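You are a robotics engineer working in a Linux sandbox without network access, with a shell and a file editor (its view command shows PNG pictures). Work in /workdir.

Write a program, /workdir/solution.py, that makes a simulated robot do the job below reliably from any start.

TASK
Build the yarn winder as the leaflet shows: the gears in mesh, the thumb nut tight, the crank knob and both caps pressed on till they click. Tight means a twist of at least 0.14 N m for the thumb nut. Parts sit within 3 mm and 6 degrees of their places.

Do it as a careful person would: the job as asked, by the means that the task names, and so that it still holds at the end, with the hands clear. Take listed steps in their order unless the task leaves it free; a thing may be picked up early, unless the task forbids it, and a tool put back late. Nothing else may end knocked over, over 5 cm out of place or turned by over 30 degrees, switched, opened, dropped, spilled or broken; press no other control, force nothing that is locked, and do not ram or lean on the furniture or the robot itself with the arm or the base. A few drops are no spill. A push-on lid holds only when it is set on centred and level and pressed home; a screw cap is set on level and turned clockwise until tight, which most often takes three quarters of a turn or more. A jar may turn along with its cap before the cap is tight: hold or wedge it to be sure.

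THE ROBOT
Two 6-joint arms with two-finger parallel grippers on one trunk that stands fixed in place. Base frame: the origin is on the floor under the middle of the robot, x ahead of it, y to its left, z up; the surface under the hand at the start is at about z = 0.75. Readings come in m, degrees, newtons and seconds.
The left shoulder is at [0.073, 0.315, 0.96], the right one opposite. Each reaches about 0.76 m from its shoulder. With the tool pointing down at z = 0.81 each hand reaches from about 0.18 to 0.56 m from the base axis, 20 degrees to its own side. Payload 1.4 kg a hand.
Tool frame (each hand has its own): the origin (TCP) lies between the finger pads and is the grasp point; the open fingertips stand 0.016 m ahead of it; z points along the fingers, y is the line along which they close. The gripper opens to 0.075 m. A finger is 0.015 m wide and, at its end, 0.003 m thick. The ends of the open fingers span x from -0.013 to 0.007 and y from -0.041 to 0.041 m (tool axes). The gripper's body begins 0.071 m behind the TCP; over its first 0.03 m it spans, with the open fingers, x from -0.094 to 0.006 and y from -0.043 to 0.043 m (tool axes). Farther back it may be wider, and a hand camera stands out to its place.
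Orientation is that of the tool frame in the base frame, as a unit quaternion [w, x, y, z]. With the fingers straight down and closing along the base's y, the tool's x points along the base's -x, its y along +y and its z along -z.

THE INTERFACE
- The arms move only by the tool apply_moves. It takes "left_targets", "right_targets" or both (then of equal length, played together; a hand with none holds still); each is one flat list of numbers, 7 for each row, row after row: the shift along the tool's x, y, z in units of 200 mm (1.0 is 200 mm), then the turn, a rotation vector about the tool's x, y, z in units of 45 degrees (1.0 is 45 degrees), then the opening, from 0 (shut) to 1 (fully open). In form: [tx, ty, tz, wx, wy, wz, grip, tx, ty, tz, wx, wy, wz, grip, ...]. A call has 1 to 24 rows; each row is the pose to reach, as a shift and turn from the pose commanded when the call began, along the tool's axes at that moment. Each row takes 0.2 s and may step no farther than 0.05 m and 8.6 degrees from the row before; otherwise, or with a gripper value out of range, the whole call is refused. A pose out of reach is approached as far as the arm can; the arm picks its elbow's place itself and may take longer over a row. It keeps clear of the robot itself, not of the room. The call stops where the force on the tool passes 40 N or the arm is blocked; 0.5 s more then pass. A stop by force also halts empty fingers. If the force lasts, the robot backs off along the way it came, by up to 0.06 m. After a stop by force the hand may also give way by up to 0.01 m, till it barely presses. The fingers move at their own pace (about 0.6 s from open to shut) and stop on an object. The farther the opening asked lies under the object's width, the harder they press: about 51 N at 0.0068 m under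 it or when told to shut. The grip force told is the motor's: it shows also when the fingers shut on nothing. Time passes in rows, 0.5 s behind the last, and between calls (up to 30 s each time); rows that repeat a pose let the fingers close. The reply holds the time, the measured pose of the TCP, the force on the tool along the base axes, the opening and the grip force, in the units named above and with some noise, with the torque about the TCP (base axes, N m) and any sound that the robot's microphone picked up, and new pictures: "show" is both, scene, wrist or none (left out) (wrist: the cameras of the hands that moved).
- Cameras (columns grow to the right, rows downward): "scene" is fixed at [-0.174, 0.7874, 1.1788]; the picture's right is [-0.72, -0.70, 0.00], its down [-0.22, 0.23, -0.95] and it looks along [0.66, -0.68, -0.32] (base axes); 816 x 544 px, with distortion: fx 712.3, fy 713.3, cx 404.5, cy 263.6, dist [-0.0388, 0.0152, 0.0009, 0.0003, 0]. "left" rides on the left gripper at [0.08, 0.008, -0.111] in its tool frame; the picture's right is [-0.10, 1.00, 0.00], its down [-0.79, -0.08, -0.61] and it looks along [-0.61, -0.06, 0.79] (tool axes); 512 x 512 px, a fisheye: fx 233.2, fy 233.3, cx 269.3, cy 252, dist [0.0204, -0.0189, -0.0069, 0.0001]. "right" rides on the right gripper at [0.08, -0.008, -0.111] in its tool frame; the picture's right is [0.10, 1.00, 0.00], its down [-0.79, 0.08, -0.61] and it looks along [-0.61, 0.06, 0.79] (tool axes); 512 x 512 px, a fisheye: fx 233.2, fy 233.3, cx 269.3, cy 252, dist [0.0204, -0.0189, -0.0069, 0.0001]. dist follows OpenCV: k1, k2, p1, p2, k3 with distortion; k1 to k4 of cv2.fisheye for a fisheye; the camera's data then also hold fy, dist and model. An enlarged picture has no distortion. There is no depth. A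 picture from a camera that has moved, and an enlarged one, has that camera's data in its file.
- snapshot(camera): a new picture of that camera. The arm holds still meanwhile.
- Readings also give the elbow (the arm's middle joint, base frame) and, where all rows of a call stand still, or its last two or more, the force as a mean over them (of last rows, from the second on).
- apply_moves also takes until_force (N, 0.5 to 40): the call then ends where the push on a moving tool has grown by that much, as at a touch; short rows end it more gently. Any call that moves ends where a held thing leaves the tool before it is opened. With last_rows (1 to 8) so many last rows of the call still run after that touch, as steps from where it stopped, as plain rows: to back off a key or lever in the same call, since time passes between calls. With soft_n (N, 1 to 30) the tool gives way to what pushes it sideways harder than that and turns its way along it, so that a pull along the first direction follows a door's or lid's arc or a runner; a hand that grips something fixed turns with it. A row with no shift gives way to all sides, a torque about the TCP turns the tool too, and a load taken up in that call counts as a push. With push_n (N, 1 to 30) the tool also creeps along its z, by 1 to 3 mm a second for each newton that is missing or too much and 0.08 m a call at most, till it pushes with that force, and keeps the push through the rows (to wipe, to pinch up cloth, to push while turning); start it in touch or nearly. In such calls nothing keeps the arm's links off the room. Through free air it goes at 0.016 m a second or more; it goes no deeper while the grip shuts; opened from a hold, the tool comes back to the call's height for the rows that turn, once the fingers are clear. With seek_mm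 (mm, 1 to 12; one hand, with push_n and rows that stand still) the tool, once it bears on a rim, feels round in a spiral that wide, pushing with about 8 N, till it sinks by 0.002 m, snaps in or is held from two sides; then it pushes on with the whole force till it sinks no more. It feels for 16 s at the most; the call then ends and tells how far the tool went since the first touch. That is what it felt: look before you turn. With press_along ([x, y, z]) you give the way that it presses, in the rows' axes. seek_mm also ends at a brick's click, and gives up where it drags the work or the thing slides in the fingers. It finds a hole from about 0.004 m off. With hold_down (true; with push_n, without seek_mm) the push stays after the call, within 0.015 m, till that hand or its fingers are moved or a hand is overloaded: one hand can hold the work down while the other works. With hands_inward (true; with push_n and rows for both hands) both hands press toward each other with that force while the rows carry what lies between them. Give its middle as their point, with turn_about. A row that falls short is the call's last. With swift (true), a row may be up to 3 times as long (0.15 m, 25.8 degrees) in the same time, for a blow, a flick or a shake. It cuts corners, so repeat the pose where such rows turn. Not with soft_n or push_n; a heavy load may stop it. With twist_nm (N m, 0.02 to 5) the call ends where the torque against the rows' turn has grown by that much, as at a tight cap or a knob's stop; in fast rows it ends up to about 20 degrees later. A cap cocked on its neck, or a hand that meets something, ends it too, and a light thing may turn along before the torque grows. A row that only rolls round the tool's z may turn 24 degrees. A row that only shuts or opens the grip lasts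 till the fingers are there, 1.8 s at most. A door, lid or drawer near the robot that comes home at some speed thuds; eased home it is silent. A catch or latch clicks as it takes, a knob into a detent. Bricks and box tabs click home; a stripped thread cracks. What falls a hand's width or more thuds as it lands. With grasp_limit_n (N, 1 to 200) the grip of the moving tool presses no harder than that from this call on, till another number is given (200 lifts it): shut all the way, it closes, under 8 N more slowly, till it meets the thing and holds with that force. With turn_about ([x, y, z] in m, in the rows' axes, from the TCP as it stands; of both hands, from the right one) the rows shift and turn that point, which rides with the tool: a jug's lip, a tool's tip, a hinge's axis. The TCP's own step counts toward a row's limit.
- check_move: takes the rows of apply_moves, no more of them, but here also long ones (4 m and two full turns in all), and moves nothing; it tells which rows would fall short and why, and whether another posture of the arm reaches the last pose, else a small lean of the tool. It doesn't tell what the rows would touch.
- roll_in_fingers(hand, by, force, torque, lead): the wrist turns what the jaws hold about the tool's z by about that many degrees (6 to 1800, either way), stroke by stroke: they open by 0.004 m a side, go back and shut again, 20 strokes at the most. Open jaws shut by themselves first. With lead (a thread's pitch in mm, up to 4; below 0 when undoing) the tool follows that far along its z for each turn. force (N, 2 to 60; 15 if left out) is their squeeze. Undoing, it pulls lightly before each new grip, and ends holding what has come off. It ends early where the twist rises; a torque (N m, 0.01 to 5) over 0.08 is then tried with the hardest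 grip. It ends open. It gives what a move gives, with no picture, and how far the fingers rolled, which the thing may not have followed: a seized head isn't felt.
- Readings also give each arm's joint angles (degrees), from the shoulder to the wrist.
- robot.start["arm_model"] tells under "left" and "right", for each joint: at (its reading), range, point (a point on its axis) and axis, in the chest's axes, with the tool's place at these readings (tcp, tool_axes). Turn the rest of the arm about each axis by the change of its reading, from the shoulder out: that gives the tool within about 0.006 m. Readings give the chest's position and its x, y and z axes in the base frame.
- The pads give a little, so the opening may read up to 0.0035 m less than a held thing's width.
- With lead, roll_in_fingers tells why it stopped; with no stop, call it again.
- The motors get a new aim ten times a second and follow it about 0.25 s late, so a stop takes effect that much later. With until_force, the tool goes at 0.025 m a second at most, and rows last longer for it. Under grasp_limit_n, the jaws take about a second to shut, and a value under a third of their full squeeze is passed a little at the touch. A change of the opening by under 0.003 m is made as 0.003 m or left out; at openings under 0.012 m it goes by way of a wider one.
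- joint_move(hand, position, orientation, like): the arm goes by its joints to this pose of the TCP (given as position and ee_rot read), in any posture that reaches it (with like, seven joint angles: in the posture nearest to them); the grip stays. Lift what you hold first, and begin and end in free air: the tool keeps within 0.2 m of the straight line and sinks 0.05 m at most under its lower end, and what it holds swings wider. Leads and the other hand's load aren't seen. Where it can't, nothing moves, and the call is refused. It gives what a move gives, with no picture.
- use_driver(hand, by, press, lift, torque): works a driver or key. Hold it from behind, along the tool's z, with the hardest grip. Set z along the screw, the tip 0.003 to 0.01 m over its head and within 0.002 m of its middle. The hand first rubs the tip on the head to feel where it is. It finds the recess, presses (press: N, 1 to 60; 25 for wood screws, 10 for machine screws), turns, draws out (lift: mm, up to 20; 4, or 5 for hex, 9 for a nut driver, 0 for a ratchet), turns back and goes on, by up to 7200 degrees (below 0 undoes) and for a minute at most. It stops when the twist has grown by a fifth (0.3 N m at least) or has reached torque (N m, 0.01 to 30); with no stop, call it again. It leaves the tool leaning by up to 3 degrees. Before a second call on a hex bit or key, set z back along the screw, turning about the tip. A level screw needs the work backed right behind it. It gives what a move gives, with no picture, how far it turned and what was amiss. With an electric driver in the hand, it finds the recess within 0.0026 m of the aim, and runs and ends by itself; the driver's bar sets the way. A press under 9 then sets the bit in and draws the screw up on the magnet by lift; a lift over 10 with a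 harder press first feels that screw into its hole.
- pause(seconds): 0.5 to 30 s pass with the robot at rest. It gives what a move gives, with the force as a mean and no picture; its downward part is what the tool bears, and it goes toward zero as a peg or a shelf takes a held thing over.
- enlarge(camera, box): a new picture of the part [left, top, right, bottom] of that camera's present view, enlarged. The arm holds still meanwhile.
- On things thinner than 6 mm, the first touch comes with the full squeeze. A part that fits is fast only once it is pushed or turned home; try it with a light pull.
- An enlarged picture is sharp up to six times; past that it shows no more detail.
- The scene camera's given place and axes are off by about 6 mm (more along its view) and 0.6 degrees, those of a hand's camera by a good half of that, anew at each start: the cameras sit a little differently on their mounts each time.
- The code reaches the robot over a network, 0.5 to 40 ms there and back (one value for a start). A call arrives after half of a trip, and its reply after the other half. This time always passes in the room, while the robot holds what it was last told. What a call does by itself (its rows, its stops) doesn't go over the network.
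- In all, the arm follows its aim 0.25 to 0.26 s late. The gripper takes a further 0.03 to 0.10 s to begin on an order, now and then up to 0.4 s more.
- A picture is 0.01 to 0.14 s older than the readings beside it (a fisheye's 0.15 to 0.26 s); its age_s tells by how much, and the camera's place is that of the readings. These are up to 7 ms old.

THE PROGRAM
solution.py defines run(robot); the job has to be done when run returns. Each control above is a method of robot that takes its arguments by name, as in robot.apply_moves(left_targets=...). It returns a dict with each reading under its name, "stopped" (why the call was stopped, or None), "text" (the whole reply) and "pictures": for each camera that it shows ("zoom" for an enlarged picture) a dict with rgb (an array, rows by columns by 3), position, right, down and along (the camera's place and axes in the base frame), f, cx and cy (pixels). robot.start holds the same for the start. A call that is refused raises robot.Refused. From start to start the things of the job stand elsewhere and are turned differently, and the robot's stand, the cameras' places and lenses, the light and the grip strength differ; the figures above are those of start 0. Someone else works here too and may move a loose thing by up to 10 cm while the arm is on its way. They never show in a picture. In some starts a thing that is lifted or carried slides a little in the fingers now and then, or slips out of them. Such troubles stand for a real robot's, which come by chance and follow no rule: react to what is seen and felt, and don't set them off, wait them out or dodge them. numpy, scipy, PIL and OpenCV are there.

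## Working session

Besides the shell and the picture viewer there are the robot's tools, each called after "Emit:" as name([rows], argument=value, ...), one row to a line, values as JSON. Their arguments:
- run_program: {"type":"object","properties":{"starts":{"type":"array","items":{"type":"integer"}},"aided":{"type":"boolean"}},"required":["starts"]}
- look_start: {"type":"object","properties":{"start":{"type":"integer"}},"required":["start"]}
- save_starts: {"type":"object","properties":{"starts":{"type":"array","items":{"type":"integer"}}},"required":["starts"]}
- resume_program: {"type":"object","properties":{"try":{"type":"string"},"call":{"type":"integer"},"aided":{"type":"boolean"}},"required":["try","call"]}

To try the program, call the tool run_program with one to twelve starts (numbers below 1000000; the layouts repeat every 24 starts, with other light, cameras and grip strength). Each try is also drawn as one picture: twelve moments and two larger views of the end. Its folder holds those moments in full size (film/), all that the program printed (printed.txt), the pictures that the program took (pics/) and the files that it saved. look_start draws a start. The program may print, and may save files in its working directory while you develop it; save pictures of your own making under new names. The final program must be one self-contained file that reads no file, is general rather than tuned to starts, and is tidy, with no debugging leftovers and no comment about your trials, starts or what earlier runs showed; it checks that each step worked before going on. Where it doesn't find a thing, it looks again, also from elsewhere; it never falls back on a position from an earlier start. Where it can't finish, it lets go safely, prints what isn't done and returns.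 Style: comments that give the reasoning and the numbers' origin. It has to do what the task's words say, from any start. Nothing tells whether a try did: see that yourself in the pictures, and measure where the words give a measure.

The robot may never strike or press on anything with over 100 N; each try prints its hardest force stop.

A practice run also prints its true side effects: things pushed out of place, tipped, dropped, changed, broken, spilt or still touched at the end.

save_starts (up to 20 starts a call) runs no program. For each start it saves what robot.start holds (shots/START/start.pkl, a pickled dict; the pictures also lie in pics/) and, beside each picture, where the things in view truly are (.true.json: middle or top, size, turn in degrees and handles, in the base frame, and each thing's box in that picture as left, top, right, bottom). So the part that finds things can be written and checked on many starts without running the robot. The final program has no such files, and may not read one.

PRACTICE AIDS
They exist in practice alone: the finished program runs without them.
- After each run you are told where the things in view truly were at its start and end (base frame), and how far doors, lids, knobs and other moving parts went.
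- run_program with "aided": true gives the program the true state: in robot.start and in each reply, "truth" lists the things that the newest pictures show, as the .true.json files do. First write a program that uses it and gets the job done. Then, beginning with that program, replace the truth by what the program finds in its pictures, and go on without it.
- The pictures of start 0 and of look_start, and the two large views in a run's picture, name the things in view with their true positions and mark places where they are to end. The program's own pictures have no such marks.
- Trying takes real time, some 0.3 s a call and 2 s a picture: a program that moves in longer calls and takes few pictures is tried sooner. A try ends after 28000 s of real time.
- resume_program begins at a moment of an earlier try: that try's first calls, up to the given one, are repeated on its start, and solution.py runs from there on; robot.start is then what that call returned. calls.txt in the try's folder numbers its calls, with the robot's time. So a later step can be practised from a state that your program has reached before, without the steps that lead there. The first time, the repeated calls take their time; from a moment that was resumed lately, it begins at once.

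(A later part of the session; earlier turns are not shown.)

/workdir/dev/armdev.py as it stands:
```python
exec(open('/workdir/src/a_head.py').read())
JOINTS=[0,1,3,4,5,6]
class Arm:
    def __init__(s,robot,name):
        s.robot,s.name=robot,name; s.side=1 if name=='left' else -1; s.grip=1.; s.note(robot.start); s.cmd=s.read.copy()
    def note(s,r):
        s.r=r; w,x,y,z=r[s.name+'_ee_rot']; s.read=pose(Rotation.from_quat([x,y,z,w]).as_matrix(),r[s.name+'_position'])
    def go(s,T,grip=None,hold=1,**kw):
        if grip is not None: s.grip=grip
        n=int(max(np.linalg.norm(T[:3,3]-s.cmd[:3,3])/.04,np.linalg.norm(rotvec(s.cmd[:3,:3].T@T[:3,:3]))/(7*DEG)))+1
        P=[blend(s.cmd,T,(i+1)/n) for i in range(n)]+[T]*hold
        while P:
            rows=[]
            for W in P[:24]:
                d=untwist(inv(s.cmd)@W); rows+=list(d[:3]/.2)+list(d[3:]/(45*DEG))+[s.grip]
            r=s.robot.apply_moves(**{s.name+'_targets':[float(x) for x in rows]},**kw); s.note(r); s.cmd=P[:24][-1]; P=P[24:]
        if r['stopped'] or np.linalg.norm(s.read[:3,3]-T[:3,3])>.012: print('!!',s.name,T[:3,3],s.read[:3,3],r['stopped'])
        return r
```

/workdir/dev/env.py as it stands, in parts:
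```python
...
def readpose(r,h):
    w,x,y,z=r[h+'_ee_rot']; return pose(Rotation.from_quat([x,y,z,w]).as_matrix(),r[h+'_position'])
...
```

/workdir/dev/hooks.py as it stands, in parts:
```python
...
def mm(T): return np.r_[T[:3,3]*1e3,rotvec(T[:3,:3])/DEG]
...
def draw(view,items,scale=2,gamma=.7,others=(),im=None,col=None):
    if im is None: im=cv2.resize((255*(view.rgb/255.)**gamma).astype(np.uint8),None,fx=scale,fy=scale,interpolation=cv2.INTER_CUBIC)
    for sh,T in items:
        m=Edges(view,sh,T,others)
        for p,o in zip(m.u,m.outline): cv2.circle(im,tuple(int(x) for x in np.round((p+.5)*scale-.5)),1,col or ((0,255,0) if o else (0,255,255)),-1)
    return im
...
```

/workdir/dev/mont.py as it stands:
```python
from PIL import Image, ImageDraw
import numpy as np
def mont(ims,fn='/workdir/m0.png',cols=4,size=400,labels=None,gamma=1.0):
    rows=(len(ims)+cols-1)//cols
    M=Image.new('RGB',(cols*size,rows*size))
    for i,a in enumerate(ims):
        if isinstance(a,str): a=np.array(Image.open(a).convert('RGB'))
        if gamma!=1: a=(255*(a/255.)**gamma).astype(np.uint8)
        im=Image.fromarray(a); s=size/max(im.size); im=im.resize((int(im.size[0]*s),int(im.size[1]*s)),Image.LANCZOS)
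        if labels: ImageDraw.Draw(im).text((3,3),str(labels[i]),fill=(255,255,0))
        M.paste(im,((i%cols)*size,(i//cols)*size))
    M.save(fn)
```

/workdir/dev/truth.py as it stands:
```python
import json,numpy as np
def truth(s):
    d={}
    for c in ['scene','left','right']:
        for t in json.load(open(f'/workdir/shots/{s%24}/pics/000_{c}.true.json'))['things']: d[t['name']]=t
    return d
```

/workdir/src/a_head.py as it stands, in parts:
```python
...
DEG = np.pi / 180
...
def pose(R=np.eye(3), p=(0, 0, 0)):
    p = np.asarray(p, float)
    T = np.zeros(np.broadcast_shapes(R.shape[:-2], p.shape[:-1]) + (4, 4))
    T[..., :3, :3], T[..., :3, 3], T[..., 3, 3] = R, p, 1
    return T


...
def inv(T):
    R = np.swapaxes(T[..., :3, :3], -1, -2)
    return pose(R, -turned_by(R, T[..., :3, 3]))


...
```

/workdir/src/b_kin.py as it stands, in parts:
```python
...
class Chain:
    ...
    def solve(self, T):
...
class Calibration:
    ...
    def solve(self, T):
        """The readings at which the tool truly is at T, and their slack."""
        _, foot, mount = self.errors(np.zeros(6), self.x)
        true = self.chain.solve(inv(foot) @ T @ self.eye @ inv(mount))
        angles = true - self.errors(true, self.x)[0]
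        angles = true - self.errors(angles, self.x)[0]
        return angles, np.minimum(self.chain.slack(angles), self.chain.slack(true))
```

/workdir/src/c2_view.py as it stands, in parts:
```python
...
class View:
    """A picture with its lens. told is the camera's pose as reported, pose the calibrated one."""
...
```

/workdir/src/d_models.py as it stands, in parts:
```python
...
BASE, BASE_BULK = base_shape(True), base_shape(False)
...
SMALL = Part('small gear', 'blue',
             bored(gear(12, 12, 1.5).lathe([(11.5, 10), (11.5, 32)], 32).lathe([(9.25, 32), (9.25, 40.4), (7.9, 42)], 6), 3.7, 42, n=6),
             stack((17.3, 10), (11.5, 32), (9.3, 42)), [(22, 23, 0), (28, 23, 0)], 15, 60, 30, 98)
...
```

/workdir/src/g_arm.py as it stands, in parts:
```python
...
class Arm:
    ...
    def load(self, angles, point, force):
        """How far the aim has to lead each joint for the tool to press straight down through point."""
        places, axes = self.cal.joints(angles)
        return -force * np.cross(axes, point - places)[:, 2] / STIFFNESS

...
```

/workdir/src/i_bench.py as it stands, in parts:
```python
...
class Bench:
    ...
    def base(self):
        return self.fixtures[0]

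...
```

```bash
cd /workdir && cat src/f1_survey.py src/f2_find.py
```

```text
# ---------------------------------------------------------------- colours

def ramp(value, low, high):
    return np.clip((value - low) / (high - low), 0, 1).astype(np.float32)


def table_colour(view):
    """Median red, green and blue of the bare table in a fisheye picture."""
    X = apply(inv(view.pose), grid((.25, .6), (-.6, .6), .01, TABLE).reshape(-1, 3))
    u = view.pixel(X)
    keep = view.inside(u, 30)
    keep[keep] = ~view.hidden(X[keep], ())
    rgb = view.sample(view.rgb, u[keep]).astype(float)
    pale = (rgb[:, 2] > .72 * rgb[:, 0]) & (rgb.mean(1) > .6 * np.percentile(rgb.mean(1), 90))
    return np.median(rgb[pale], 0)


def likeness(view, colour):
    """How well each pixel suits a material, from 0 to 1. Tints are taken against the table's
    grey, which removes the cast of the lamp and of the camera."""
    if colour not in view.fields:
        rgb = cv2.GaussianBlur(view.rgb.astype(np.float32), (0, 0), .7) * np.float32(view.white.mean() / view.white)
        grey = rgb.mean(2)
        red, blue = (2 * (rgb[..., k] - rgb[..., 1]) / (grey + 4) for k in (0, 2))
        view.fields[colour] = np.ascontiguousarray(MATERIALS[colour](red, blue, grey / np.percentile(grey[grey > 15], 75)))
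    return view.fields[colour]


MATERIALS = {
    'wood': lambda r, b, g: ramp(r - b, .15, .6),
    'beech': lambda r, b, g: ramp(r, .38, .55) * ramp(-b, .2, .4) * ramp(r, 1.3, 1.),
    'board': lambda r, b, g: ramp(r - b, .35, .6) * ramp(r, .56, .42),
    'red': lambda r, b, g: ramp(r, 1.1, 1.9),
    'yellow': lambda r, b, g: ramp(-b, .85, 1.35) * ramp(r, 1.4, .9),
    'blue': lambda r, b, g: ramp(b, .25, .9),
    'teal': lambda r, b, g: ramp(-r, .2, .8) * ramp(b, .7, .3),
    'black': lambda r, b, g: ramp(np.hypot(r, b), .5, .25) * ramp(g, .68, .42),
    'white': lambda r, b, g: ramp(np.hypot(r, b), .42, .22) * ramp(g, .4, .6),
}


# ---------------------------------------------------------------- base, boards and calibration

def grid(xs, ys, step, z):
    x, y = np.meshgrid(np.arange(*xs, step), np.arange(*ys, step), indexing='ij')
    return np.dstack([x, y, np.full_like(x, z)])


def overlay(views, points, image_of, others=()):
    """What the views show at each point of a grid, and how much each view counts there."""
    values, weights = [], []
    for view in views:
        X = apply(inv(view.pose), points.reshape(-1, 3))
        u = view.pixel(X)
        clear = view.inside(u, 12)
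        clear[clear] = ~view.hidden(X[clear], others, 3 * MM)
        values.append(view.sample(image_of(view), u.reshape(points.shape[:2] + (2,))))
        weights.append((clear * (.25 / norm(X)) ** 2).reshape(points.shape[:2]))
    return np.array(values), np.array(weights)


def find_slab(views, colour, bulk, side=0):
    """The best place for a rectangle of that colour in a plan of the table made from the views."""
    step, size, height = 4 * MM, 2 * bulk.high[:2], bulk.corners[0][:, 2].max()
    points = grid((.14, .8), (-.66, .66), step, TABLE + height)
    like, weight = overlay(views, points, lambda view: likeness(view, colour))
    plan = (((like - .4) * weight).sum(0) / (weight.sum(0) + .2)).astype(np.float32)
    offsets = grid((-44 * step, 44.5 * step), (-44 * step, 44.5 * step), step, 0)
    best = (-np.inf, None)
    for yaw in np.arange(0, 180, 3) * DEG:
        beyond = (abs(offsets @ about(EZ, yaw))[..., :2] - size / 2).max(-1)
        score = cv2.filter2D(plan, -1, ramp(beyond, step, -step), borderType=cv2.BORDER_CONSTANT)
        score[side * points[..., 1] < 0] = -np.inf
        place = np.unravel_index(score.argmax(), score.shape)
        if score[place] > best[0]:
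            best = score[place], spin(yaw, points[place] - height * EZ)
    return best[1], best[0] * step ** 2 / np.prod(size)


class Fixture:
    """Something wooden that lies flat on the table."""

    def __init__(self, shape, bulk, T):
        self.shape, self.bulk, self.pose = shape, bulk, T


def adjust(shots, fixtures, reaches):
    """Fit the arms' calibrations and the fixtures' places together to the edges in the pictures.

    shots holds (calibration, views taken from one pose). What the arm model cannot explain, about
    0.4 mm and 0.1 degrees, is left free for each pose. Each round searches one of the reaches (mm)."""
    arms = list({id(cal): cal for cal, _ in shots}.values())
    n = len(Calibration.SPREAD)
    first_fixture, first_shot = n * len(arms), n * len(arms) + 3 * len(fixtures)
    spread = np.r_[np.tile(Calibration.SPREAD, len(arms)), np.tile([.05, .05, .3], len(fixtures)),
                   np.tile([.4 * MM] * 3 + [.1 * DEG] * 3, len(shots))]
    rest = np.zeros((len(shots), 6))
    for reach in np.multiply(reaches, MM):
        H = np.diag(spread ** -2)
        b = -np.r_[np.ravel([cal.x for cal in arms]), np.zeros(3 * len(fixtures)), rest.ravel()] / spread ** 2
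        found = expected = 0
        for k, (cal, views) in enumerate(shots):
            poses = cal.camera(views[0].told, cal.x + np.r_[np.zeros((1, n)), np.eye(n) * 1e-5])
            by_arm = untwist(inv(poses[0]) @ poses[1:]).T / 1e-5
            for view, (f, fixture) in itertools.product(views, enumerate(fixtures)):
                view.pose = poses[0] @ twist(rest[k])
                others = [(other.shape, other.pose) for other in fixtures[:f]]
                match = Match(view, fixture.shape, fixture.pose, reach, others, likeness(view, 'wood'))
                columns = np.r_[n * arms.index(cal) + np.arange(n), first_fixture + 3 * f + np.arange(3),
                                first_shot + 6 * k + np.arange(6)]
                dH, db = match.equations(np.c_[match.by_camera @ by_arm, match.by_thing[:, [0, 1, 5]], match.by_camera])
                H[np.ix_(columns, columns)] += dH
                b[columns] += db
                found += (match.expected * (abs(match.offset) < 1) * (match.contrast > .03)).sum()
                expected += match.expected.sum()
        step = np.linalg.solve(H, b)
        for cal, change in zip(arms, step[:first_fixture].reshape(-1, n)):
            cal.x = cal.x + change
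        for fixture, (x, y, yaw) in zip(fixtures, step[first_fixture:first_shot].reshape(-1, 3)):
            fixture.pose = fixture.pose @ spin(yaw, (x, y, 0))
        rest += step[first_shot:].reshape(-1, 6)
    for (cal, views), left in zip(shots, rest):
        for view in views:
            view.pose = cal.camera(view.told) @ twist(left)
    return found / max(expected, 1)


def calibrate_arm(arm, views):
    """Calibrate one arm on the base and the board at its side. Returns these, and how well they fit."""
    def fittings_seen(T):  # the outline fits either way round, the axles and slots do not
        matches = [Match(view, BASE, T, 2 * MM) for view in views]
        return sum(m.contrast.clip(0, .15) @ ((BASE.tag[m.index] > 0) & (abs(m.offset) < 1.5)) for m in matches)

    base = Fixture(BASE, BASE_BULK, find_slab(views, 'beech', BASE_BULK)[0])
    board = Fixture(BOARD, BOARD_BULK, find_slab(views, 'board', BOARD_BULK, arm.side)[0])
    shots = [(arm.cal, [view]) for view in views]
    arm.cal.x = 0 * arm.cal.x
    adjust(shots, [base, board], (25, 18, 12, 8, 5))
    first, tries = (arm.cal.x, base.pose, board.pose), []
    for shift in (0, -9 * MM, 9 * MM):  # a wooden part at the base's end can pass for that end
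        arm.cal.x, base.pose, board.pose = first
        base.pose = base.pose @ pose(p=shift * EX)
        adjust(shots, [base, board], (6, 4, 3))
        base.pose = max((base.pose, base.pose @ spin(np.pi)), key=fittings_seen)
        tries.append((adjust(shots, [base, board], (2.5, 2, 1.5, 1)), arm.cal.x, base.pose, board.pose))
    say(' calibration', [round(float(t[0]), 2) for t in tries])  #DBG
    share, arm.cal.x, base.pose, board.pose = max(tries, key=lambda entry: entry[0])
    return base, board, share


def calibrate(arms, views):
    """Calibrate both arms. Returns the base and the boards, and the share of their edges that fit."""
    (base, left, first), (same, right, second) = map(calibrate_arm, arms, views)
    # So far each arm has a frame of its own: move the second one's onto the first one's.
    move, cal = base.pose @ inv(same.pose), arms[1].cal
    foot = pose(p=cal.chain.foot)
    cal.x[12:18] = untwist(inv(foot) @ move @ foot @ twist(cal.x[12:18]))
    right.pose = move @ right.pose
    shots = [(arm.cal, [view]) for arm, own in zip(arms, views) for view in own]
    return [base, left, right], min(first, second, adjust(shots, [base, left, right], (5, 3, 2, 2, 1.5, 1.5, 1, 1)))
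# ---------------------------------------------------------------- finding the leaflet and the parts

def find_leaflet(views):
    """The leaflet stands where its print looks the same from all sides."""
    step = 6 * MM
    sheet = grid((-.12, .06), (-.55, .55), step, 0)[..., [2, 1, 0]]

    def sameness(T):
        grey, weight = overlay(views, apply(T @ SHEET_AT, sheet), lambda view: view.colour[..., 0])
        detail = np.array([np.tanh(8 * (1 - g / (cv2.blur(g, (7, 7)) + 1))) for g in grey]) * (weight > 0)
        pairs = (detail.sum(0) ** 2 - (detail ** 2).sum(0)) / ((weight > 0).sum(0) + 2) ** 2
        along = np.convolve(pairs.sum(0), np.hanning(100) ** .3, 'same')
        return along.max(), T @ pose(p=sheet[0, along.argmax()] * EY)

    T = max((sameness(pose(p=(x, 0, TABLE))) for x in np.arange(.52, .86, .008)), key=lambda found: found[0])[1]
    T = Model(SHEET, 'white').fit(T @ SHEET_AT, views, within((4, 20, .5), (.1, .3, 2)), frame=T)[0] @ inv(SHEET_AT)
    return spin(yaw_of(T), (*T[:2, 3], TABLE))


def ground(points, fixtures):
    """Height of the bare surface under each point."""
    z = np.full(points.shape[:-1], FLOOR)
    for fixture in fixtures:
        over = (abs(apply(inv(fixture.pose), points)[..., :2]) < fixture.bulk.high[:2]).all(-1)
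        z[over] = np.maximum(z[over], TABLE + fixture.bulk.corners[0][:, 2].max())
    return z


class Plan:
    """The table from straight above, put together from many views."""
    STEP = 2.5 * MM

    def __init__(self, views, fixtures, blinds):
        def balanced(view):
            rgb = view.rgb * np.float32(view.white.mean() / view.white)
            grey = rgb.mean(2)
            return rgb * np.float32(200 / np.percentile(grey[grey > 15], 75))

        self.points = grid((.15, .8), (-.7, .7), self.STEP, 0)
        self.points[..., 2] = ground(self.points, fixtures) + 7 * MM  # inside even the flattest part
        rgb, weight = overlay(views, self.points, balanced, blinds)
        weight = weight[..., None] ** 2
        self.rgb = (((rgb * weight).sum(0) + .4) / (weight.sum(0) + .002)).astype(np.float32)
        self.known, self.white, self.fields = weight.sum(0)[..., 0] > .01, np.ones(3), {}

    def around(self, image, radius):
        """For each cell, the image at 16 points on a circle round it."""
        return np.array([np.roll(image, np.round(step).astype(int), (0, 1)) for step in circle(radius / self.STEP, 0, 16)[:, :2]])

    def spots(self, part, taken, count=3):
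        """The likeliest places for a part: blobs of its colour and size, or circles of its radius."""
        like = likeness(self, part.colour) * self.known
        core = cv2.GaussianBlur(like, (0, 0), .35 * part.shape.radius / self.STEP)
        outside = np.sort(self.around(like, part.shape.radius + 6 * MM), 0)[-4]
        score = core - outside
        if part.colour == 'white':  # on the pale table only the rim shows
            inner, outer = (self.around(self.rgb, part.shape.high[1] + side * self.STEP) for side in (-1, 1))
            score += 2 * core * np.sort(ramp(norm(inner - outer), 4, 30), 0)[:10].mean(0)
        for shape, T in taken:
            X = apply(inv(T), self.points)
            score[(abs(X - shape.middle) < (shape.high - shape.low) / 2 + [0, 0, 10 * MM]).all(-1)] = -1
        for _ in range(count):
            spot = self.points[np.unravel_index(score.argmax(), score.shape)]
            if score.max() > .1:
                yield spot
            score[norm(self.points - spot) < part.shape.radius + 5 * MM] = -1


def resting(part, turn, spot):
    """The pose of a part that is turned so, with its middle over the spot and its lowest point on it."""
    offsets = (part.shape.hull - part.shape.middle) @ turn.T
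    return pose(turn, spot - offsets[:, 2].min() * EZ) @ pose(p=-part.shape.middle)


def settled(part, T, fixtures):
    """A measured pose, set down on the surface if it is only a little above or below it."""
    lowest = min(apply(T, part.shape.hull), key=lambda point: point[2])
    lift = ground(lowest[None], fixtures)[0] - lowest[2]
    return shifted(T, lift * EZ) if abs(lift) < 3 * MM else T


def fit_spin(part, T, views, spread, others=(), frame=None):
    """Fit a part whose turn about its own axis is not known: its teeth or flats, then its pin."""
    repeat = part.pitch if part is LARGE else part.period
    starts = np.arange(-repeat / 2, repeat / 2 - 1e-6, part.pitch / 2) if part.pitch else [0]
    fits = [part.model.fit(T @ spin(angle), views, spread, others, frame) for angle in starts]
    T, share = max(fits, key=lambda found: found[1])
    if part is LARGE:
        T = max(T @ spin(np.arange(36) * part.pitch), key=lambda S: pin_seen(S, views, others))
    return T, share


def pin_seen(T, views, others):
    """Evidence for the large gear's pin: its edges, and steel where the red disc would show."""
    total = 0
    for view in views:
        edges = Edges(view, PIN_SHAPE, T, [*others, (HUB, T)])
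        if len(edges.u) > 4:
            total += edges.rate(T[None], 'red', .4 * MM, 60)[0][0] / 30
        local, points = inv(view.pose) @ T, np.array([(*PIN, z) for z in range(11, 24)]) * MM
        eye = inv(local)[:3, 3]
        on_disc = norm((eye + (points - eye) * (eye[2] - 10 * MM) / (eye[2] - points[:, 2:]))[:, :2]) < 41 * MM
        X = apply(local, points)
        clear = on_disc & view.inside(view.pixel(X)) & ~view.hidden(X, [*others, (HUB, T)])
        total += (clear * (.8 - view.sample(likeness(view, 'red'), view.pixel(X)))).sum() / 5
    return total


def agreement_each(model, T, views, others):
    """Mean agreement with pictures from different poses, which the arm's error shifts a little."""
    return np.mean([model.fit(T, [view], within(1, .3), others)[1] for view in views])


def mouth_seen(part, T, views):
    """A cap looks much the same either way up, but for the mouth of its bore, which is less than
    half as bright as the face. Below zero if the pictures speak against the pose."""
    evidence = 0
    for view in views if part in (AXLE_CAP, CONE_CAP) else ():
        local = inv(view.pose) @ T
        facing = unit(inv(local)[:3, 3] - part.shape.middle)[2]
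        rings = (apply(local, circle(r * MM, part.height * (facing > 0), 16)) for r in (2, 6.5))
        inner, outer = (np.median(view.sample(view.colour[..., 0], view.pixel(ring))) for ring in rings)
        evidence -= np.clip(4 * facing, -1, 1) * (abs(facing) > .15) * np.clip(.78 - inner / outer, -.15, .15)
    return min(evidence, 0)


def recognise(part, spot, views, fixtures, others):
    """Try every way for a part to rest near a spot. Returns the best pose and its agreement."""
    size, ways = part.shape.radius, []
    for turn, rare in part.attitudes:
        outline = (part.shape.hull - part.shape.middle) @ turn.T
        levels = ground(spot + 1.15 * outline, fixtures)
        ways += [(turn, level, rare, 1) for level in np.unique(levels)]
        for step, span in itertools.product(np.unique(levels)[1:], (1.25, 1.9)):  # it may lean on an edge
            downhill = -unit(outline[levels == step].mean(0) * [1, 1, 0])
            slope = (step - levels.min()) / (span * (outline @ downhill).max() + 1e-9)
            if 0 < slope < .75:
                ways.append((about(np.cross(EZ, downhill), slope) @ turn, levels.min(), rare + .02, 4))
    tries = []
    for turn, level, rare, doubt in ways:
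        T = resting(part, turn, np.r_[spot[:2], level])
        spread = within((2 + 100 * size,) * 2 + (1,), (doubt * .03 / size,) * 2 + (10,))
        found, rating = part.model.narrow_down(T, views, spread, others, pose(p=apply(T, part.shape.middle)))
        tries.append((rating - rare + mouth_seen(part, found, views) / 2, rare, found))
    results = []
    for rating, rare, T in sorted(tries, key=lambda entry: -entry[0])[:4]:
        T = part.model.narrow_down(T, views, within(1.5, .1 / size), others)[0]
        T = fit_spin(part, T, views, within(1, .04 / size), others)[0]
        share = agreement_each(part.model, T, views, others)
        results.append((share - rare + mouth_seen(part, T, views), T, share))
    return max(results, key=lambda entry: entry[0])[1:]


def find_holder(views, board):
    """The guides' holder is fixed to a corner of the cone board, which looks the same turned round."""
    return max((board.pose @ spin(turn) @ HOLDER_AT for turn in (0, np.pi)),
               key=lambda T: Model(HOLDER, 'beech').agreement(T, views))
```

```bash
cd /workdir && cat dev/p2.py dev/env.py dev/t.py; cat runs/030_start1/printed.txt | tail -30; grep -v '^\[' runs/029_start1/log.txt | cut -c1-150 | head -80
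```

```text
STRICT=True
def run(robot):
    job=resume(robot,'028_start1/job362.pkl'); robot=job.robot; part=SMALL
    def tr(arm,tag):
        arm.snapshot(); d=robot.truth; b=d['yarn winder base']; B=spin(b['yaw']*DEG,b['centre']); g=d[part.name]
        mine=apply(inv(job.base.pose)@arm.held,part.shape.middle)-np.r_[SPINDLE,0]*MM
        print(tag,'true',(apply(inv(B),g['centre'])-np.r_[SPINDLE,-77]*MM)*1e3,g['tilt'],'mine',mine*1e3,arm.held[:2,2]/DEG)
    arm,seat=job.fetch(part); seat=job.line_up(arm,seat,.138); tr(arm,'hover')
    V=job.sight_base(arm,job.seat(part)[:3,3]+.128*EZ); save((job,V,arm.enlarge(apply(arm.held,part.bulk.hull))),'hov.pkl')
    for d in ((.03,0),(-.03,0),(0,.03),(0,0)):
        arm.descend(shifted(seat@pose(p=.138*EZ)@inv(arm.hold),np.r_[d,0]),9*MM); job.sight_base(arm,job.seat(part)[:3,3]+.128*EZ); tr(arm,str(d))
    over=seat@pose(p=.129*EZ)
    for d in ((0,0),(2,0),(0,2),(-2,0),(0,-2)):
        arm.descend(shifted(over@inv(arm.hold),job.base.pose[:3,:3]@np.r_[d,0]*MM),9*MM,over[:3,3],2.5); tr(arm,str(d))
    finish(cols=4,last=8)
import sys,glob,pickle,time; sys.path.insert(0,'/workdir/dev')
for _f in sorted(glob.glob('/workdir/src/*.py')): exec(compile(open(_f).read(),_f,'exec'))
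from mont import mont
from truth import truth
np.set_printoptions(precision=4,suppress=True,linewidth=160)
def readpose(r,h):
    w,x,y,z=r[h+'_ee_rot']; return pose(Rotation.from_quat([x,y,z,w]).as_matrix(),r[h+'_position'])
exec(open('/workdir/dev/hooks.py').read())
import json
from PIL import Image
def runview(run,k,arm,opening):
    f=sorted(glob.glob(f'/workdir/runs/{run}/pics/*.png'))[k]; d=json.load(open(f[:-3]+'json')); d['rgb']=np.array(Image.open(f).convert('RGB')); arm.opening=opening
    return arm.view(d)
exec(open('/workdir/dev/tdiag.py').read().split("def diag")[0])
job=load('runs/029_start1/job709.pkl'); p=KNOB
start,seat=Stop(p,job.places[p],job.arms,job.obstacles(p)),job.seat_stop(p); costs,stops=route(p,start,seat,lambda:job.spare_stops(p))
i=np.unravel_index(costs.argmin(),costs.shape); arm=job.arms[i[0]]; goal=backed_off(job.places[p]@p.holds[i[1:]],HOVER+.01)
print(mm(job.places[p]),job.places[p][:3,2],'goal',goal[:3,3],goal[:3,2],arm.cal.solve(goal)[0]/DEG,'now',arm.tool[:3,3],arm.angles/DEG)
ob=job.obstacles()
for rise in (0,.03,.06,.1,.15,.2):
    a,s=arm.cal.solve(shifted(goal,rise*EZ)[None]); B=arm.balls(arm.cal.chain.within_limits(a),.028); g=[(round(clearances(B,[o])[0,-1]*1e3,1),NM[id(o[0])]) for o in ob]; print(rise,s/DEG,sorted(g)[:2])
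ov=sorted(glob.glob('runs/029_start1/ov/*.jpg')); mont(ov[1:4],cols=3,size=420)
grasp small gear left 1 -20.0 0.98
 lies [-0.1   0.27 -0.5   0.27  0.07  0.54] 0.84
 gripped [-0.44 -0.02 -0.31] 21.4 23.0
 held [ 0.61 -0.03  0.97 -0.13 -0.56 -0.01] 0.76
 held [-0.09 -0.02  0.11  0.13 -0.73  0.02] 0.71
 base [ 0.23 -1.58  0.75] [0.01 0.02 0.1 ] 0.67
 mate [ 0.   -0.02  0.01  0.01 -0.02 -0.06] 0.82
hover true [ -3.79  -2.31 180.  ] 0 mine [ -1.2   -1.4  178.28] [1.25 0.01]
 base [ 0.03 -0.07  0.35] [-0.01  0.03  0.02] 0.7
 base [ 0.04  0.   -0.57] [-0.02  0.01  0.03] 0.65
(0.03, 0) true [ -6.97  27.54 186.  ] 1 mine [ -3.45  28.98 183.9 ] [ 0.2  -0.23]
 base [ 0.   -0.16  0.74] [-0.    0.02  0.02] 0.76
(-0.03, 0) true [  1.24 -30.89 182.  ] 1 mine [  3.98 -30.49 180.04] [ 0.12 -0.09]
 base [ 0.17  0.12 -0.12] [-0.03  0.04  0.19] 0.68
(0, 0.03) true [-32.79  -4.36 183.  ] 1 mine [-29.72  -3.68 181.42] [ 0.03 -0.21]
 base [-0.37  0.16 -0.66] [-0.01  0.03 -0.23] 0.7
(0, 0) true [ -1.95  -1.04 185.  ] 1 mine [  0.29  -0.17 183.57] [0.33 0.2 ]
(0, 0) true [ -2.8   -2.17 176.  ] 1 mine [  0.8   -1.85 172.78] [0.36 0.14]
(2, 0) true [ -0.11   0.23 169.  ] 0 mine [  4.12  -0.84 166.57] [0.9  0.46]
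(0, 2) true [ -2.09  -0.05 175.  ] 1 mine [  0.75   0.05 172.96] [0.66 0.47]
(-2, 0) true [ -4.92  -1.46 175.  ] 1 mine [ -1.41  -1.5  172.78] [0.75 0.62]
(0, -2) true [ -1.67  -3.02 175.  ] 1 mine [  1.33  -3.8  172.81] [0.66 0.32]
grasp small gear left 1 -20.0 0.98
 lies [-0.36  0.2  -0.37  0.32  0.05  0.5 ] 0.8
 gripped [ 0.12 -0.01  0.2 ] 21.4 23.0
 held [ 1.12 -0.03  1.14 -0.23 -0.65  0.03] 0.73
 held [-0.02  0.04 -0.09  0.06 -0.48  0.09] 0.68
 base [ 0.38 -1.41  1.32] [-0.01  0.02  0.21] 0.72
 mate [-0.04  0.01 -0.03  0.02 -0.02 -0.12] 0.79
   peck along/side/z [-3.71  4.1  -9.83] 
   lower 100.17 3 [ 0.59  3.37 87.94  1.19 -0.49 -0.21] 
   lower 67.94 3 [ 0.19  3.87 61.42  1.18  0.02 -0.31] 
   lower 41.42 3 [ 1.16  4.14 34.11  1.12 -0.36 -0.46] 
   lower 14.11 3 [ 0.49  3.54  7.37  1.12 -0.36 -0.46] 
   lower 5.0 3 [ 0.47  3.88 -1.9   1.07 -0.45 -0.45] 
   lower 0.0 3 [ 0.49  3.75 -2.2   1.07 -0.45 -0.45] 
   lower 0.0 0 [ 0.65  1.55 -1.1   0.56 -0.16 -0.25] 
 base [-1.35 -1.11 -0.29] [ 0.03 -0.06 -0.06] 0.72
 base [ 0.51 -2.26  0.03] [-0.03  0.05 -0.04] 0.77
 inspected small gear [ -0.14  -0.44  -0.16  -0.18  -0.3  -30.25] [np.float64(0.89), np.float64(0.88), np.float64(0.52)]
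grasp thumb nut left 1 0.0 0.51
 lies [-0.12 -0.42 -0.68 -0.07  0.14 -0.72] 0.84
 gripped [0.11 0.48 0.32] 26.1 27.0
 held [-0.3   0.07  0.78 -0.07  1.43  0.03] 0.78
 held [ 0.17 -0.06 -0.45  0.1  -0.43  0.04] 0.87
 base [-0.1   2.15 -2.15] [-0.01 -0.04  0.08] 0.72
   peck along/side/z [-0.84  3.28 -1.23] 
   peck along/side/z [-0.49  0.04 -3.35] 
   lower 7.0 4 [ 0.06 -0.06  6.61  0.22 -0.17 -0.01] 
   lower 6.61 0 [ 0.23 -0.52  7.61  0.22 -0.17 -0.13] 
screw left 10.0 150.0
 base [-0.2   0.02  0.08] [ 0.   -0.05 -0.13] 0.78
  nut 0 0.0 7.61 [ 0.15  0.22  7.2  -0.15 -0.04 -0.19] 0.82 0.0
 base [-0.07  0.07  0.05] [-0.   -0.04 -0.07] 0.78
  nut 3 443.63 5.66 [  0.09   0.18   5.66  -0.14  -0.07 -17.57] 0.76 0.19
 base [-0.22 -0.01 -0.37] [-0.01 -0.04  0.1 ] 0.76
  nut 6 443.1 4.12 [  0.11   0.25   4.16  -0.19  -0.15 -12.94] 0.78 0.21
 base [-0.23  0.13  0.33] [-0.01 -0.05  0.05] 0.75
  nut 9 442.18 2.63 [  0.14   0.24   2.71  -0.14  -0.1  -12.55] 0.74 0.72
 base [ 0.26  0.05 -0.2 ] [-0.01 -0.04 -0.02] 0.76
  nut 12 449.09 1.15 [  0.08   0.17   1.    -0.13  -0.17 -16.06] 0.77 0.49
      15.0 0.31 
      29.69 0.62 
      44.07 0.25 
      58.81 0.53 
      73.28 0.12 
      88.17 0.36 
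      102.81 0.28 
      117.53 0.2 
      132.33 0.34 
      146.99 0.24 
      151.0 0.35 
      4.0 0.35 
      7.65 0.71 
      10.93 0.28 
      14.65 0.32 
      18.33 0.47 
      21.85 0.62 
      25.24 0.55 
      28.69 0.71 
      31.98 0.57 
      35.41 0.62 
      38.78 0.51 
      42.27 0.78 
      45.49 0.53 
      48.96 0.32 
      52.64 0.32 
      56.32 0.55 
      59.77 0.45 
      63.32 0.67 
      66.65 0.31 
      70.34 0.53 
      73.81 0.16 
      77.65 0.37 
      81.27 0.47 
      84.8 0.58 
      88.22 0.76 
      91.46 0.62 
      94.84 0.28 
      98.57 0.39 
      102.18 0.55 
      105.62 0.47 
```

```bash
cd /workdir && cat > dev/t.py <<'E'
exec(open('/workdir/dev/env.py').read())
job,V,H=load('runs/030_start1/hov.pkl'); arm=job.arms[0]
print('tool vs view',mm(inv(arm.tool)@H.pose@inv(arm.cal.eye)), mm(inv(H.pose)@V[0].pose))
print('eye',mm(arm.cal.eye),'mount',mm(arm.cal.mount),arm.cal.x[18:])
T=arm.held; print('hold',mm(arm.hold)); B=job.base.pose
print('cam in base',mm(inv(B)@H.pose)[:3],'gear',mm(inv(B)@T))
ims=[]
for v in (H,V[0],V[1]):
    im=draw(v,[(SMALL.shape,T)],1.5); im=draw(v,[(BASE,B)],1.5,im=im,col=(255,0,255),others=[(SMALL.bulk,T)]); ims.append(im); print(v.f,v.centre,v.size)
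mont(ims,cols=3,size=660)
E
export OMP_NUM_THREADS=1; python3 dev/t.py
```

```text
tool vs view [ 0.29 -2.16  0.08  0.03 -0.06  0.09] [0. 0. 0. 0. 0. 0.]
eye [  82.2     6.74 -115.71  -28.01  -31.73   91.66] mount [  80.45    8.85 -110.97  -28.48  -31.32   91.79] [-0.    0.   -0.   -0.   -0.01 -0.  ]
hold [ -8.34  -0.05  37.8  -98.53 128.38 -18.76]
cam in base [ 11.78  28.68 332.33] gear [  22.1    -1.88  156.93   -0.42   -1.5  -135.21]
[1332.2 1332.2] [233.2 423.4] [512 512]
[1178.3 1178.3] [224.1 438.8] [512 512]
[696.8 696.8] [228.6 436. ] [512 512]
```

View /workdir/m0.png

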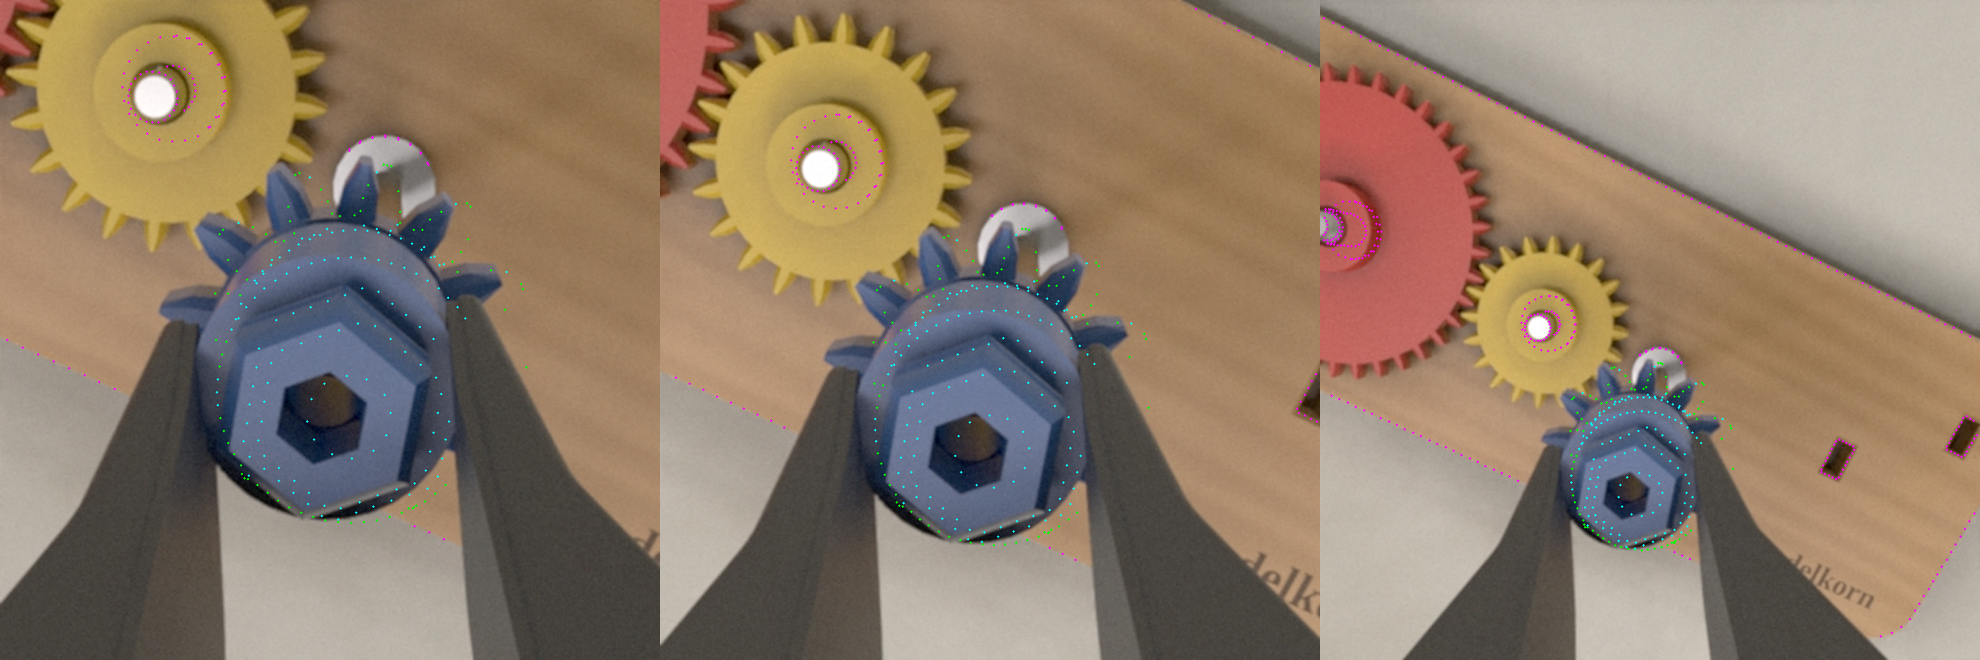

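```bash
cd /workdir && ls runs/030_start1 runs/030_start1/pics | head -60 | tr '\n' ' '; sed -n '362,385p' runs/030_start1/calls.txt | cut -c1-260; cat > dev/t.py <<'E'
exec(open('/workdir/dev/env.py').read())
job,V,H=load('runs/030_start1/hov.pkl'); arm=job.arms[0]
print(arm.reply['text'])
print('read',mm(arm.read)); print('aim',mm(arm.aim)); print('told',mm(H.told@inv(arm.cal.mount)))
print(arm.angles/DEG, arm.cal.chain.solve(H.told@inv(arm.cal.mount))/DEG, arm.cal.chain.solve(arm.aim)/DEG)
for f in sorted(glob.glob('runs/030_start1/pics/*.json'))[:12]:
    d=json.load(open(f)); print(f[-16:],d['position'],d.get('age_s'))
E
python3 dev/t.py
```

```text
runs/030_start1: calls.txt film film.png hov.pkl ov pics printed.txt solution.py  runs/030_start1/pics: 413_zoom.json 413_zoom.png 417_zoom.json 417_zoom.png 421_zoom.json 421_zoom.png 425_zoom.json 425_zoom.png 426_zoom.json 426_zoom.png 427_zoom.json 427_zoom.png 428_left.json 428_left.png 429_zoom.json 429_zoom.png 430_zoom.json 430_zoom.png 431_zoom.json 431_zoom.png 433_zoom.json 433_zoom.png 434_zoom.json 434_zoom.png 435_left.json 435_left.png 437_zoom.json 437_zoom.png 438_zoom.json 438_zoom.png 439_left.json 439_left.png 441_zoom.json 441_zoom.png 442_zoom.json 442_zoom.png 443_left.json 443_left.png 446_zoom.json 446_zoom.png 447_zoom.json 447_zoom.png 448_left.json 448_left.png 450_left.json 450_left.png 452_left.json 452_left.png 454_left.json 362 775.2 s enlarge
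363 781.4 s apply_moves
364 783.3 s apply_moves
365 785.6 s apply_moves
366 785.6 s enlarge
367 789.2 s apply_moves
368 790.8 s apply_moves
369 792.5 s apply_moves
370 792.5 s enlarge
371 798.2 s apply_moves
372 802.9 s apply_moves
373 804.8 s apply_moves
374 804.8 s enlarge
375 804.9 s enlarge
376 804.9 s enlarge
377 805.4 s snapshot
378 805.5 s enlarge
379 805.5 s enlarge
380 805.8 s enlarge
381 808.2 s apply_moves
382 808.2 s enlarge
383 808.2 s enlarge
384 808.6 s snapshot
385 811.5 s apply_moves
time: 804.8
left_position: [0.4564, -0.0298, 0.9582]
left_ee_rot: [0.003, 0.958, 0.21, 0.194]
left_wrist_force: [1.2, -2.6, 0.3]
left_mean force: [2.27, -3.45, 0.92]
left_ft_torque: [0.02, -0.01, 0.04]
left_opening: 0.0214
left_gripper_force: 49.8
left_joint angles: [50.4, 43.3, 0.0, 56.8, 68.9, 109.6, -106.8]
left_elbow: [0.1879, 0.1448, 1.1519]
right_position: [0.2858, -0.4708, 1.0018]
right_ee_rot: [0.055, 0.276, 0.959, -0.004]
right_wrist_force: [-0.6, -0.6, -0.1]
right_mean force: [-0.12, 0.22, -0.51]
right_ft_torque: [0.0, -0.04, 0.01]
right_opening: 0.0
right_gripper_force: 38.7
right_joint angles: [-37.4, 6.6, 0.0, 91.9, 75.4, 88.1, -5.2]
right_elbow: [0.0999, -0.3309, 1.2219]
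left joints allow a turn about the tool's z of: [10.0, -50.0]
chest position: [-0.0, -0.0002, 0.9601]
chest axes: [[1.0, 0.0, 0.0], [0.0, 1.0, 0.0], [0.0, 0.0, 1.0]]
read [456.4  -29.8  958.2  172.15  37.74  34.86]
aim [458.08 -29.42 963.48 171.22  37.68  35.27]
told [455.88 -27.66 958.22 172.24  37.62  34.78]
[-50.42  43.36 -33.3   68.97  19.63 106.76] [-50.29  42.76 -32.3   68.57  19.56 106.97] [-50.21  42.58 -32.98  68.43  19.52 107.04]
cs/413_zoom.json [0.4759, 0.2605, 0.9609] 0.196
cs/417_zoom.json [0.4974, 0.1819, 0.9668] 0.215
cs/421_zoom.json [0.4977, 0.1818, 0.9629] 0.189
cs/425_zoom.json [0.4855, -0.0118, 1.0914] 0.193
cs/426_zoom.json [0.4855, -0.0118, 1.0914] 0.193
cs/427_zoom.json [0.4855, -0.0118, 1.0914] 0.19
cs/428_left.json [0.4855, -0.0118, 1.0914] 0.214
cs/429_zoom.json [0.4855, -0.0118, 1.0914] 0.2
cs/430_zoom.json [0.4855, -0.0118, 1.0914] 0.21
cs/431_zoom.json [0.4855, -0.0118, 1.0914] 0.214
cs/433_zoom.json [0.5129, -0.0134, 1.0985] 0.199
cs/434_zoom.json [0.5129, -0.0134, 1.0985] 0.209
```

```bash
cd /workdir && cat > dev/t.py <<'E'
exec(open('/workdir/dev/env.py').read())
start,log,fing=pickle.load(open('runs/006_start1/log.pkl','rb'))
print(mm(inv(readpose(start,'left'))@View(start['pictures']['left']).told))
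for h,r,p in log[:8]: print(h,mm(inv(readpose(r,h))@View(p).told),r[h+'_opening'],r[h+'_joint angles'])
print(type(fing),len(fing))
for f in fing[:3]:
    print([type(x).__name__ if not isinstance(x,(str,float,int)) else x for x in f])
    r=[x for x in f if isinstance(x,dict) and 'left_position' in x]; p=[x for x in f if isinstance(x,dict) and 'rgb' in x]
    if r and p: print(mm(inv(readpose(r[0],'left'))@View(p[0]).told),r[0]['left_opening'])
for fn in ('029_start1/job396','029_start1/job709','028_start2/job249','028_start3/job204'):
    job=load('runs/'+fn+'.pkl'); print(fn,[mm(a.cal.mount)[:3] for a in job.arms])
E
python3 dev/t.py
```

```text
[  80.44    9.28 -110.95  -28.49  -31.41   91.81]Traceback (most recent call last):
  File "/workdir/dev/t.py", line 4, in <module>
    for h,r,p in log[:8]: print(h,mm(inv(readpose(r,h))@View(p).told),r[h+'_opening'],r[h+'_joint angles'])
                                         ~~~~~~~~^^^^^
  File "<string>", line 7, in readpose
TypeError: string indices must be integers, not 'str'
```

```bash
cd /workdir && cat dev/survey_prog.py | cut -c1-220; sed -i 's/^for h,r,p in log\[:8\]:/for e in log[:8]:\n    h=[x for x in e if isinstance(x,str)][0]; r=[x for x in e if isinstance(x,dict) and "left_position" in x][0]; p=[x for x in e if isinstance(x,dict) and "rgb" in x][0]\n   /' dev/t.py; python3 dev/t.py
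```

```text
import sys,pickle
sys.path.insert(0,'/workdir/dev')
from armdev import *
def run(robot):
    A={n:Arm(robot,n) for n in('left','right')}; log=[]; fing=[]
    def P(a,x,y,z,h,l,sd=0): return pose(tool_axes(a.side*h*DEG,l*DEG,a.side*sd*DEG),[x,a.side*y,z])
    for a in A.values(): a.go(P(a,.28,.47,1.0,30,5))
    for n,a in A.items():
        for k,p in enumerate([(.42,.42,.98,15,10),(.48,.30,.97,0,25),(.36,.24,.97,-10,0,20),(.36,.16,.97,-70,10),(.45,.06,.97,-30,15),(.40,.10,.97,20,15),(.44,.16,.96,-20,35,-15),(.33,.10,.97,-35,5)]):
            a.go(P(a,*p),grip=1. if k==0 else 0.,hold=2); 
            pic=robot.snapshot(camera=n)['pictures'][n]; log.append(dict(hand=n,r=a.r,pic=pic))
        a.go(P(a,.3,.5,.97,35,0))
        for g in (0,.4,1):
            r=a.go(a.cmd,grip=g,hold=4)
            fing.append(dict(hand=n,r=r,pic=robot.enlarge(camera=n,box=[170,170,370,370])['pictures']['zoom']))
    pickle.dump((robot.start,log,fing),open('log.pkl','wb'))
[  80.44    9.28 -110.95  -28.49  -31.41   91.81]Traceback (most recent call last):
  File "/workdir/dev/t.py", line 5, in <module>
    h=[x for x in e if isinstance(x,str)][0]; r=[x for x in e if isinstance(x,dict) and "left_position" in x][0]; p=[x for x in e if isinstance(x,dict) and "rgb" in x][0]
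                                                ~~~~~~~~~~~~~~~~~~~~~~~~~~~~~~~~~~~~~~~~~~~~~~~~~~~~~~~~~~~~~^^^
IndexError: list index out of range
```

```bash
cd /workdir && cat > dev/t.py <<'E'
exec(open('/workdir/dev/env.py').read())
for s in (1,3):
  start,log,fing=pickle.load(open(f'runs/006_start{s}/log.pkl','rb'))
  print(mm(inv(readpose(start,'left'))@View(start['pictures']['left']).told))
  for e in log[:8]+fing[:3]:
    h,r,p=e['hand'],e['r'],e['pic']; print(h,mm(inv(readpose(r,h))@View(p).told).round(2),r[h+'_opening'],r[h+'_joint angles'])
for fn in ('029_start1/job396','029_start1/job709','028_start2/job249','028_start3/job204'):
    job=load('runs/'+fn+'.pkl'); print(fn,[mm(a.cal.mount)[:3] for a in job.arms])
E
python3 dev/t.py
```

```text
[  80.44    9.28 -110.95  -28.49  -31.41   91.81]
left [  79.69    9.2  -110.83  -28.45  -31.24   91.89] 0.0751 [-18.5, 24.3, 0.0, 73.8, 71.5, 89.3, -3.3]
left [  80.31    8.81 -110.79  -28.47  -31.38   91.79] 0.0 [-0.1, 19.7, 0.0, 84.6, 51.0, 89.8, -0.3]
left [  80.36    9.14 -110.69  -28.35  -31.24   91.76] 0.0 [20.2, 19.6, 0.0, 85.9, 78.0, 109.5, 10.9]
left [  81.52    8.19 -111.    -28.42  -31.3    91.74] 0.0 [26.6, 13.2, 0.0, 91.4, 68.2, 83.3, -42.8]
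left [  80.86    8.85 -110.71  -28.5   -31.38   91.8 ] 0.0 [31.6, 39.8, 0.0, 52.3, 72.1, 90.1, 1.1]
left [  80.21    9.26 -111.08  -28.46  -31.38   91.8 ] 0.0 [30.7, 24.9, 0.0, 75.8, 69.8, 101.2, 49.4]
left [  80.34    8.81 -111.44  -28.4   -31.27   91.8 ] 0.0 [13.4, 8.5, 0.0, 105.3, 32.2, 74.1, 3.2]
left [  81.16    8.99 -110.73  -28.5   -31.35   91.75] 0.0 [36.1, 18.8, 0.0, 84.1, 71.7, 89.9, 1.1]
left [  79.99    9.   -111.11  -28.37  -31.38   91.81] 0.0 [-39.1, 18.7, 0.0, 84.8, 76.1, 89.6, -4.6]
left [  79.73    8.74 -111.13  -28.51  -31.29   91.82] 0.0301 [-39.1, 18.7, 0.0, 84.8, 76.0, 89.9, -4.3]
left [  79.68    8.85 -110.98  -28.42  -31.43   91.77] 0.0745 [-39.1, 18.7, 0.0, 84.8, 76.2, 90.0, -4.2]
[  79.83    7.76 -110.86  -28.48  -31.44   91.61]
left [  79.99    7.23 -110.68  -28.39  -31.3    91.78] 0.0749 [-18.6, 24.5, 0.0, 73.7, 71.7, 89.2, -3.4]
left [  79.26    6.95 -110.82  -28.55  -31.18   91.66] 0.0 [-0.1, 19.6, 0.0, 85.1, 50.7, 89.7, -0.1]
left [  79.65    7.43 -110.91  -28.49  -31.33   91.67] 0.0 [20.1, 19.5, 0.0, 86.2, 77.3, 109.5, 10.7]
left [  79.63    8.4  -110.83  -28.46  -31.32   91.71] 0.0 [26.6, 13.2, 0.0, 91.3, 68.2, 83.3, -42.7]
left [  79.64    7.85 -110.6   -28.43  -31.38   91.66] 0.0 [31.5, 40.1, 0.0, 51.5, 73.2, 90.0, 1.4]
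left [  79.78    7.26 -110.86  -28.43  -31.35   91.72] 0.0 [30.5, 25.2, 0.0, 75.2, 70.0, 101.1, 49.1]
left [  79.46    7.95 -110.45  -28.48  -31.44   91.69] 0.0 [13.4, 8.5, 0.0, 105.0, 32.2, 74.1, 3.5]
left [  79.65    8.   -110.53  -28.54  -31.45   91.71] 0.0 [36.2, 18.7, 0.0, 83.9, 72.1, 89.8, 1.0]
left [  80.29    7.27 -110.77  -28.45  -31.47   91.69] 0.0 [-39.5, 18.0, 0.0, 85.9, 75.5, 89.9, -4.5]
left [  80.06    7.38 -111.02  -28.38  -31.39   91.67] 0.0301 [-39.4, 18.3, 0.0, 85.6, 75.9, 89.9, -4.5]
left [  80.09    6.95 -111.11  -28.54  -31.26   91.74] 0.0742 [-39.4, 18.3, 0.0, 85.6, 75.9, 90.0, -4.4]
029_start1/job396 [array([  80.45,    8.85, -110.97]), array([  79.88,   -8.29, -110.84])]
029_start1/job709 [array([  80.45,    8.85, -110.97]), array([  79.88,   -8.29, -110.84])]
028_start2/job249 [array([  80.63,    7.03, -111.01]), array([  80.71,   -7.42, -111.04])]
028_start3/job204 [array([  79.65,    7.42, -110.84]), array([  80.93,   -7.98, -111.13])]
```

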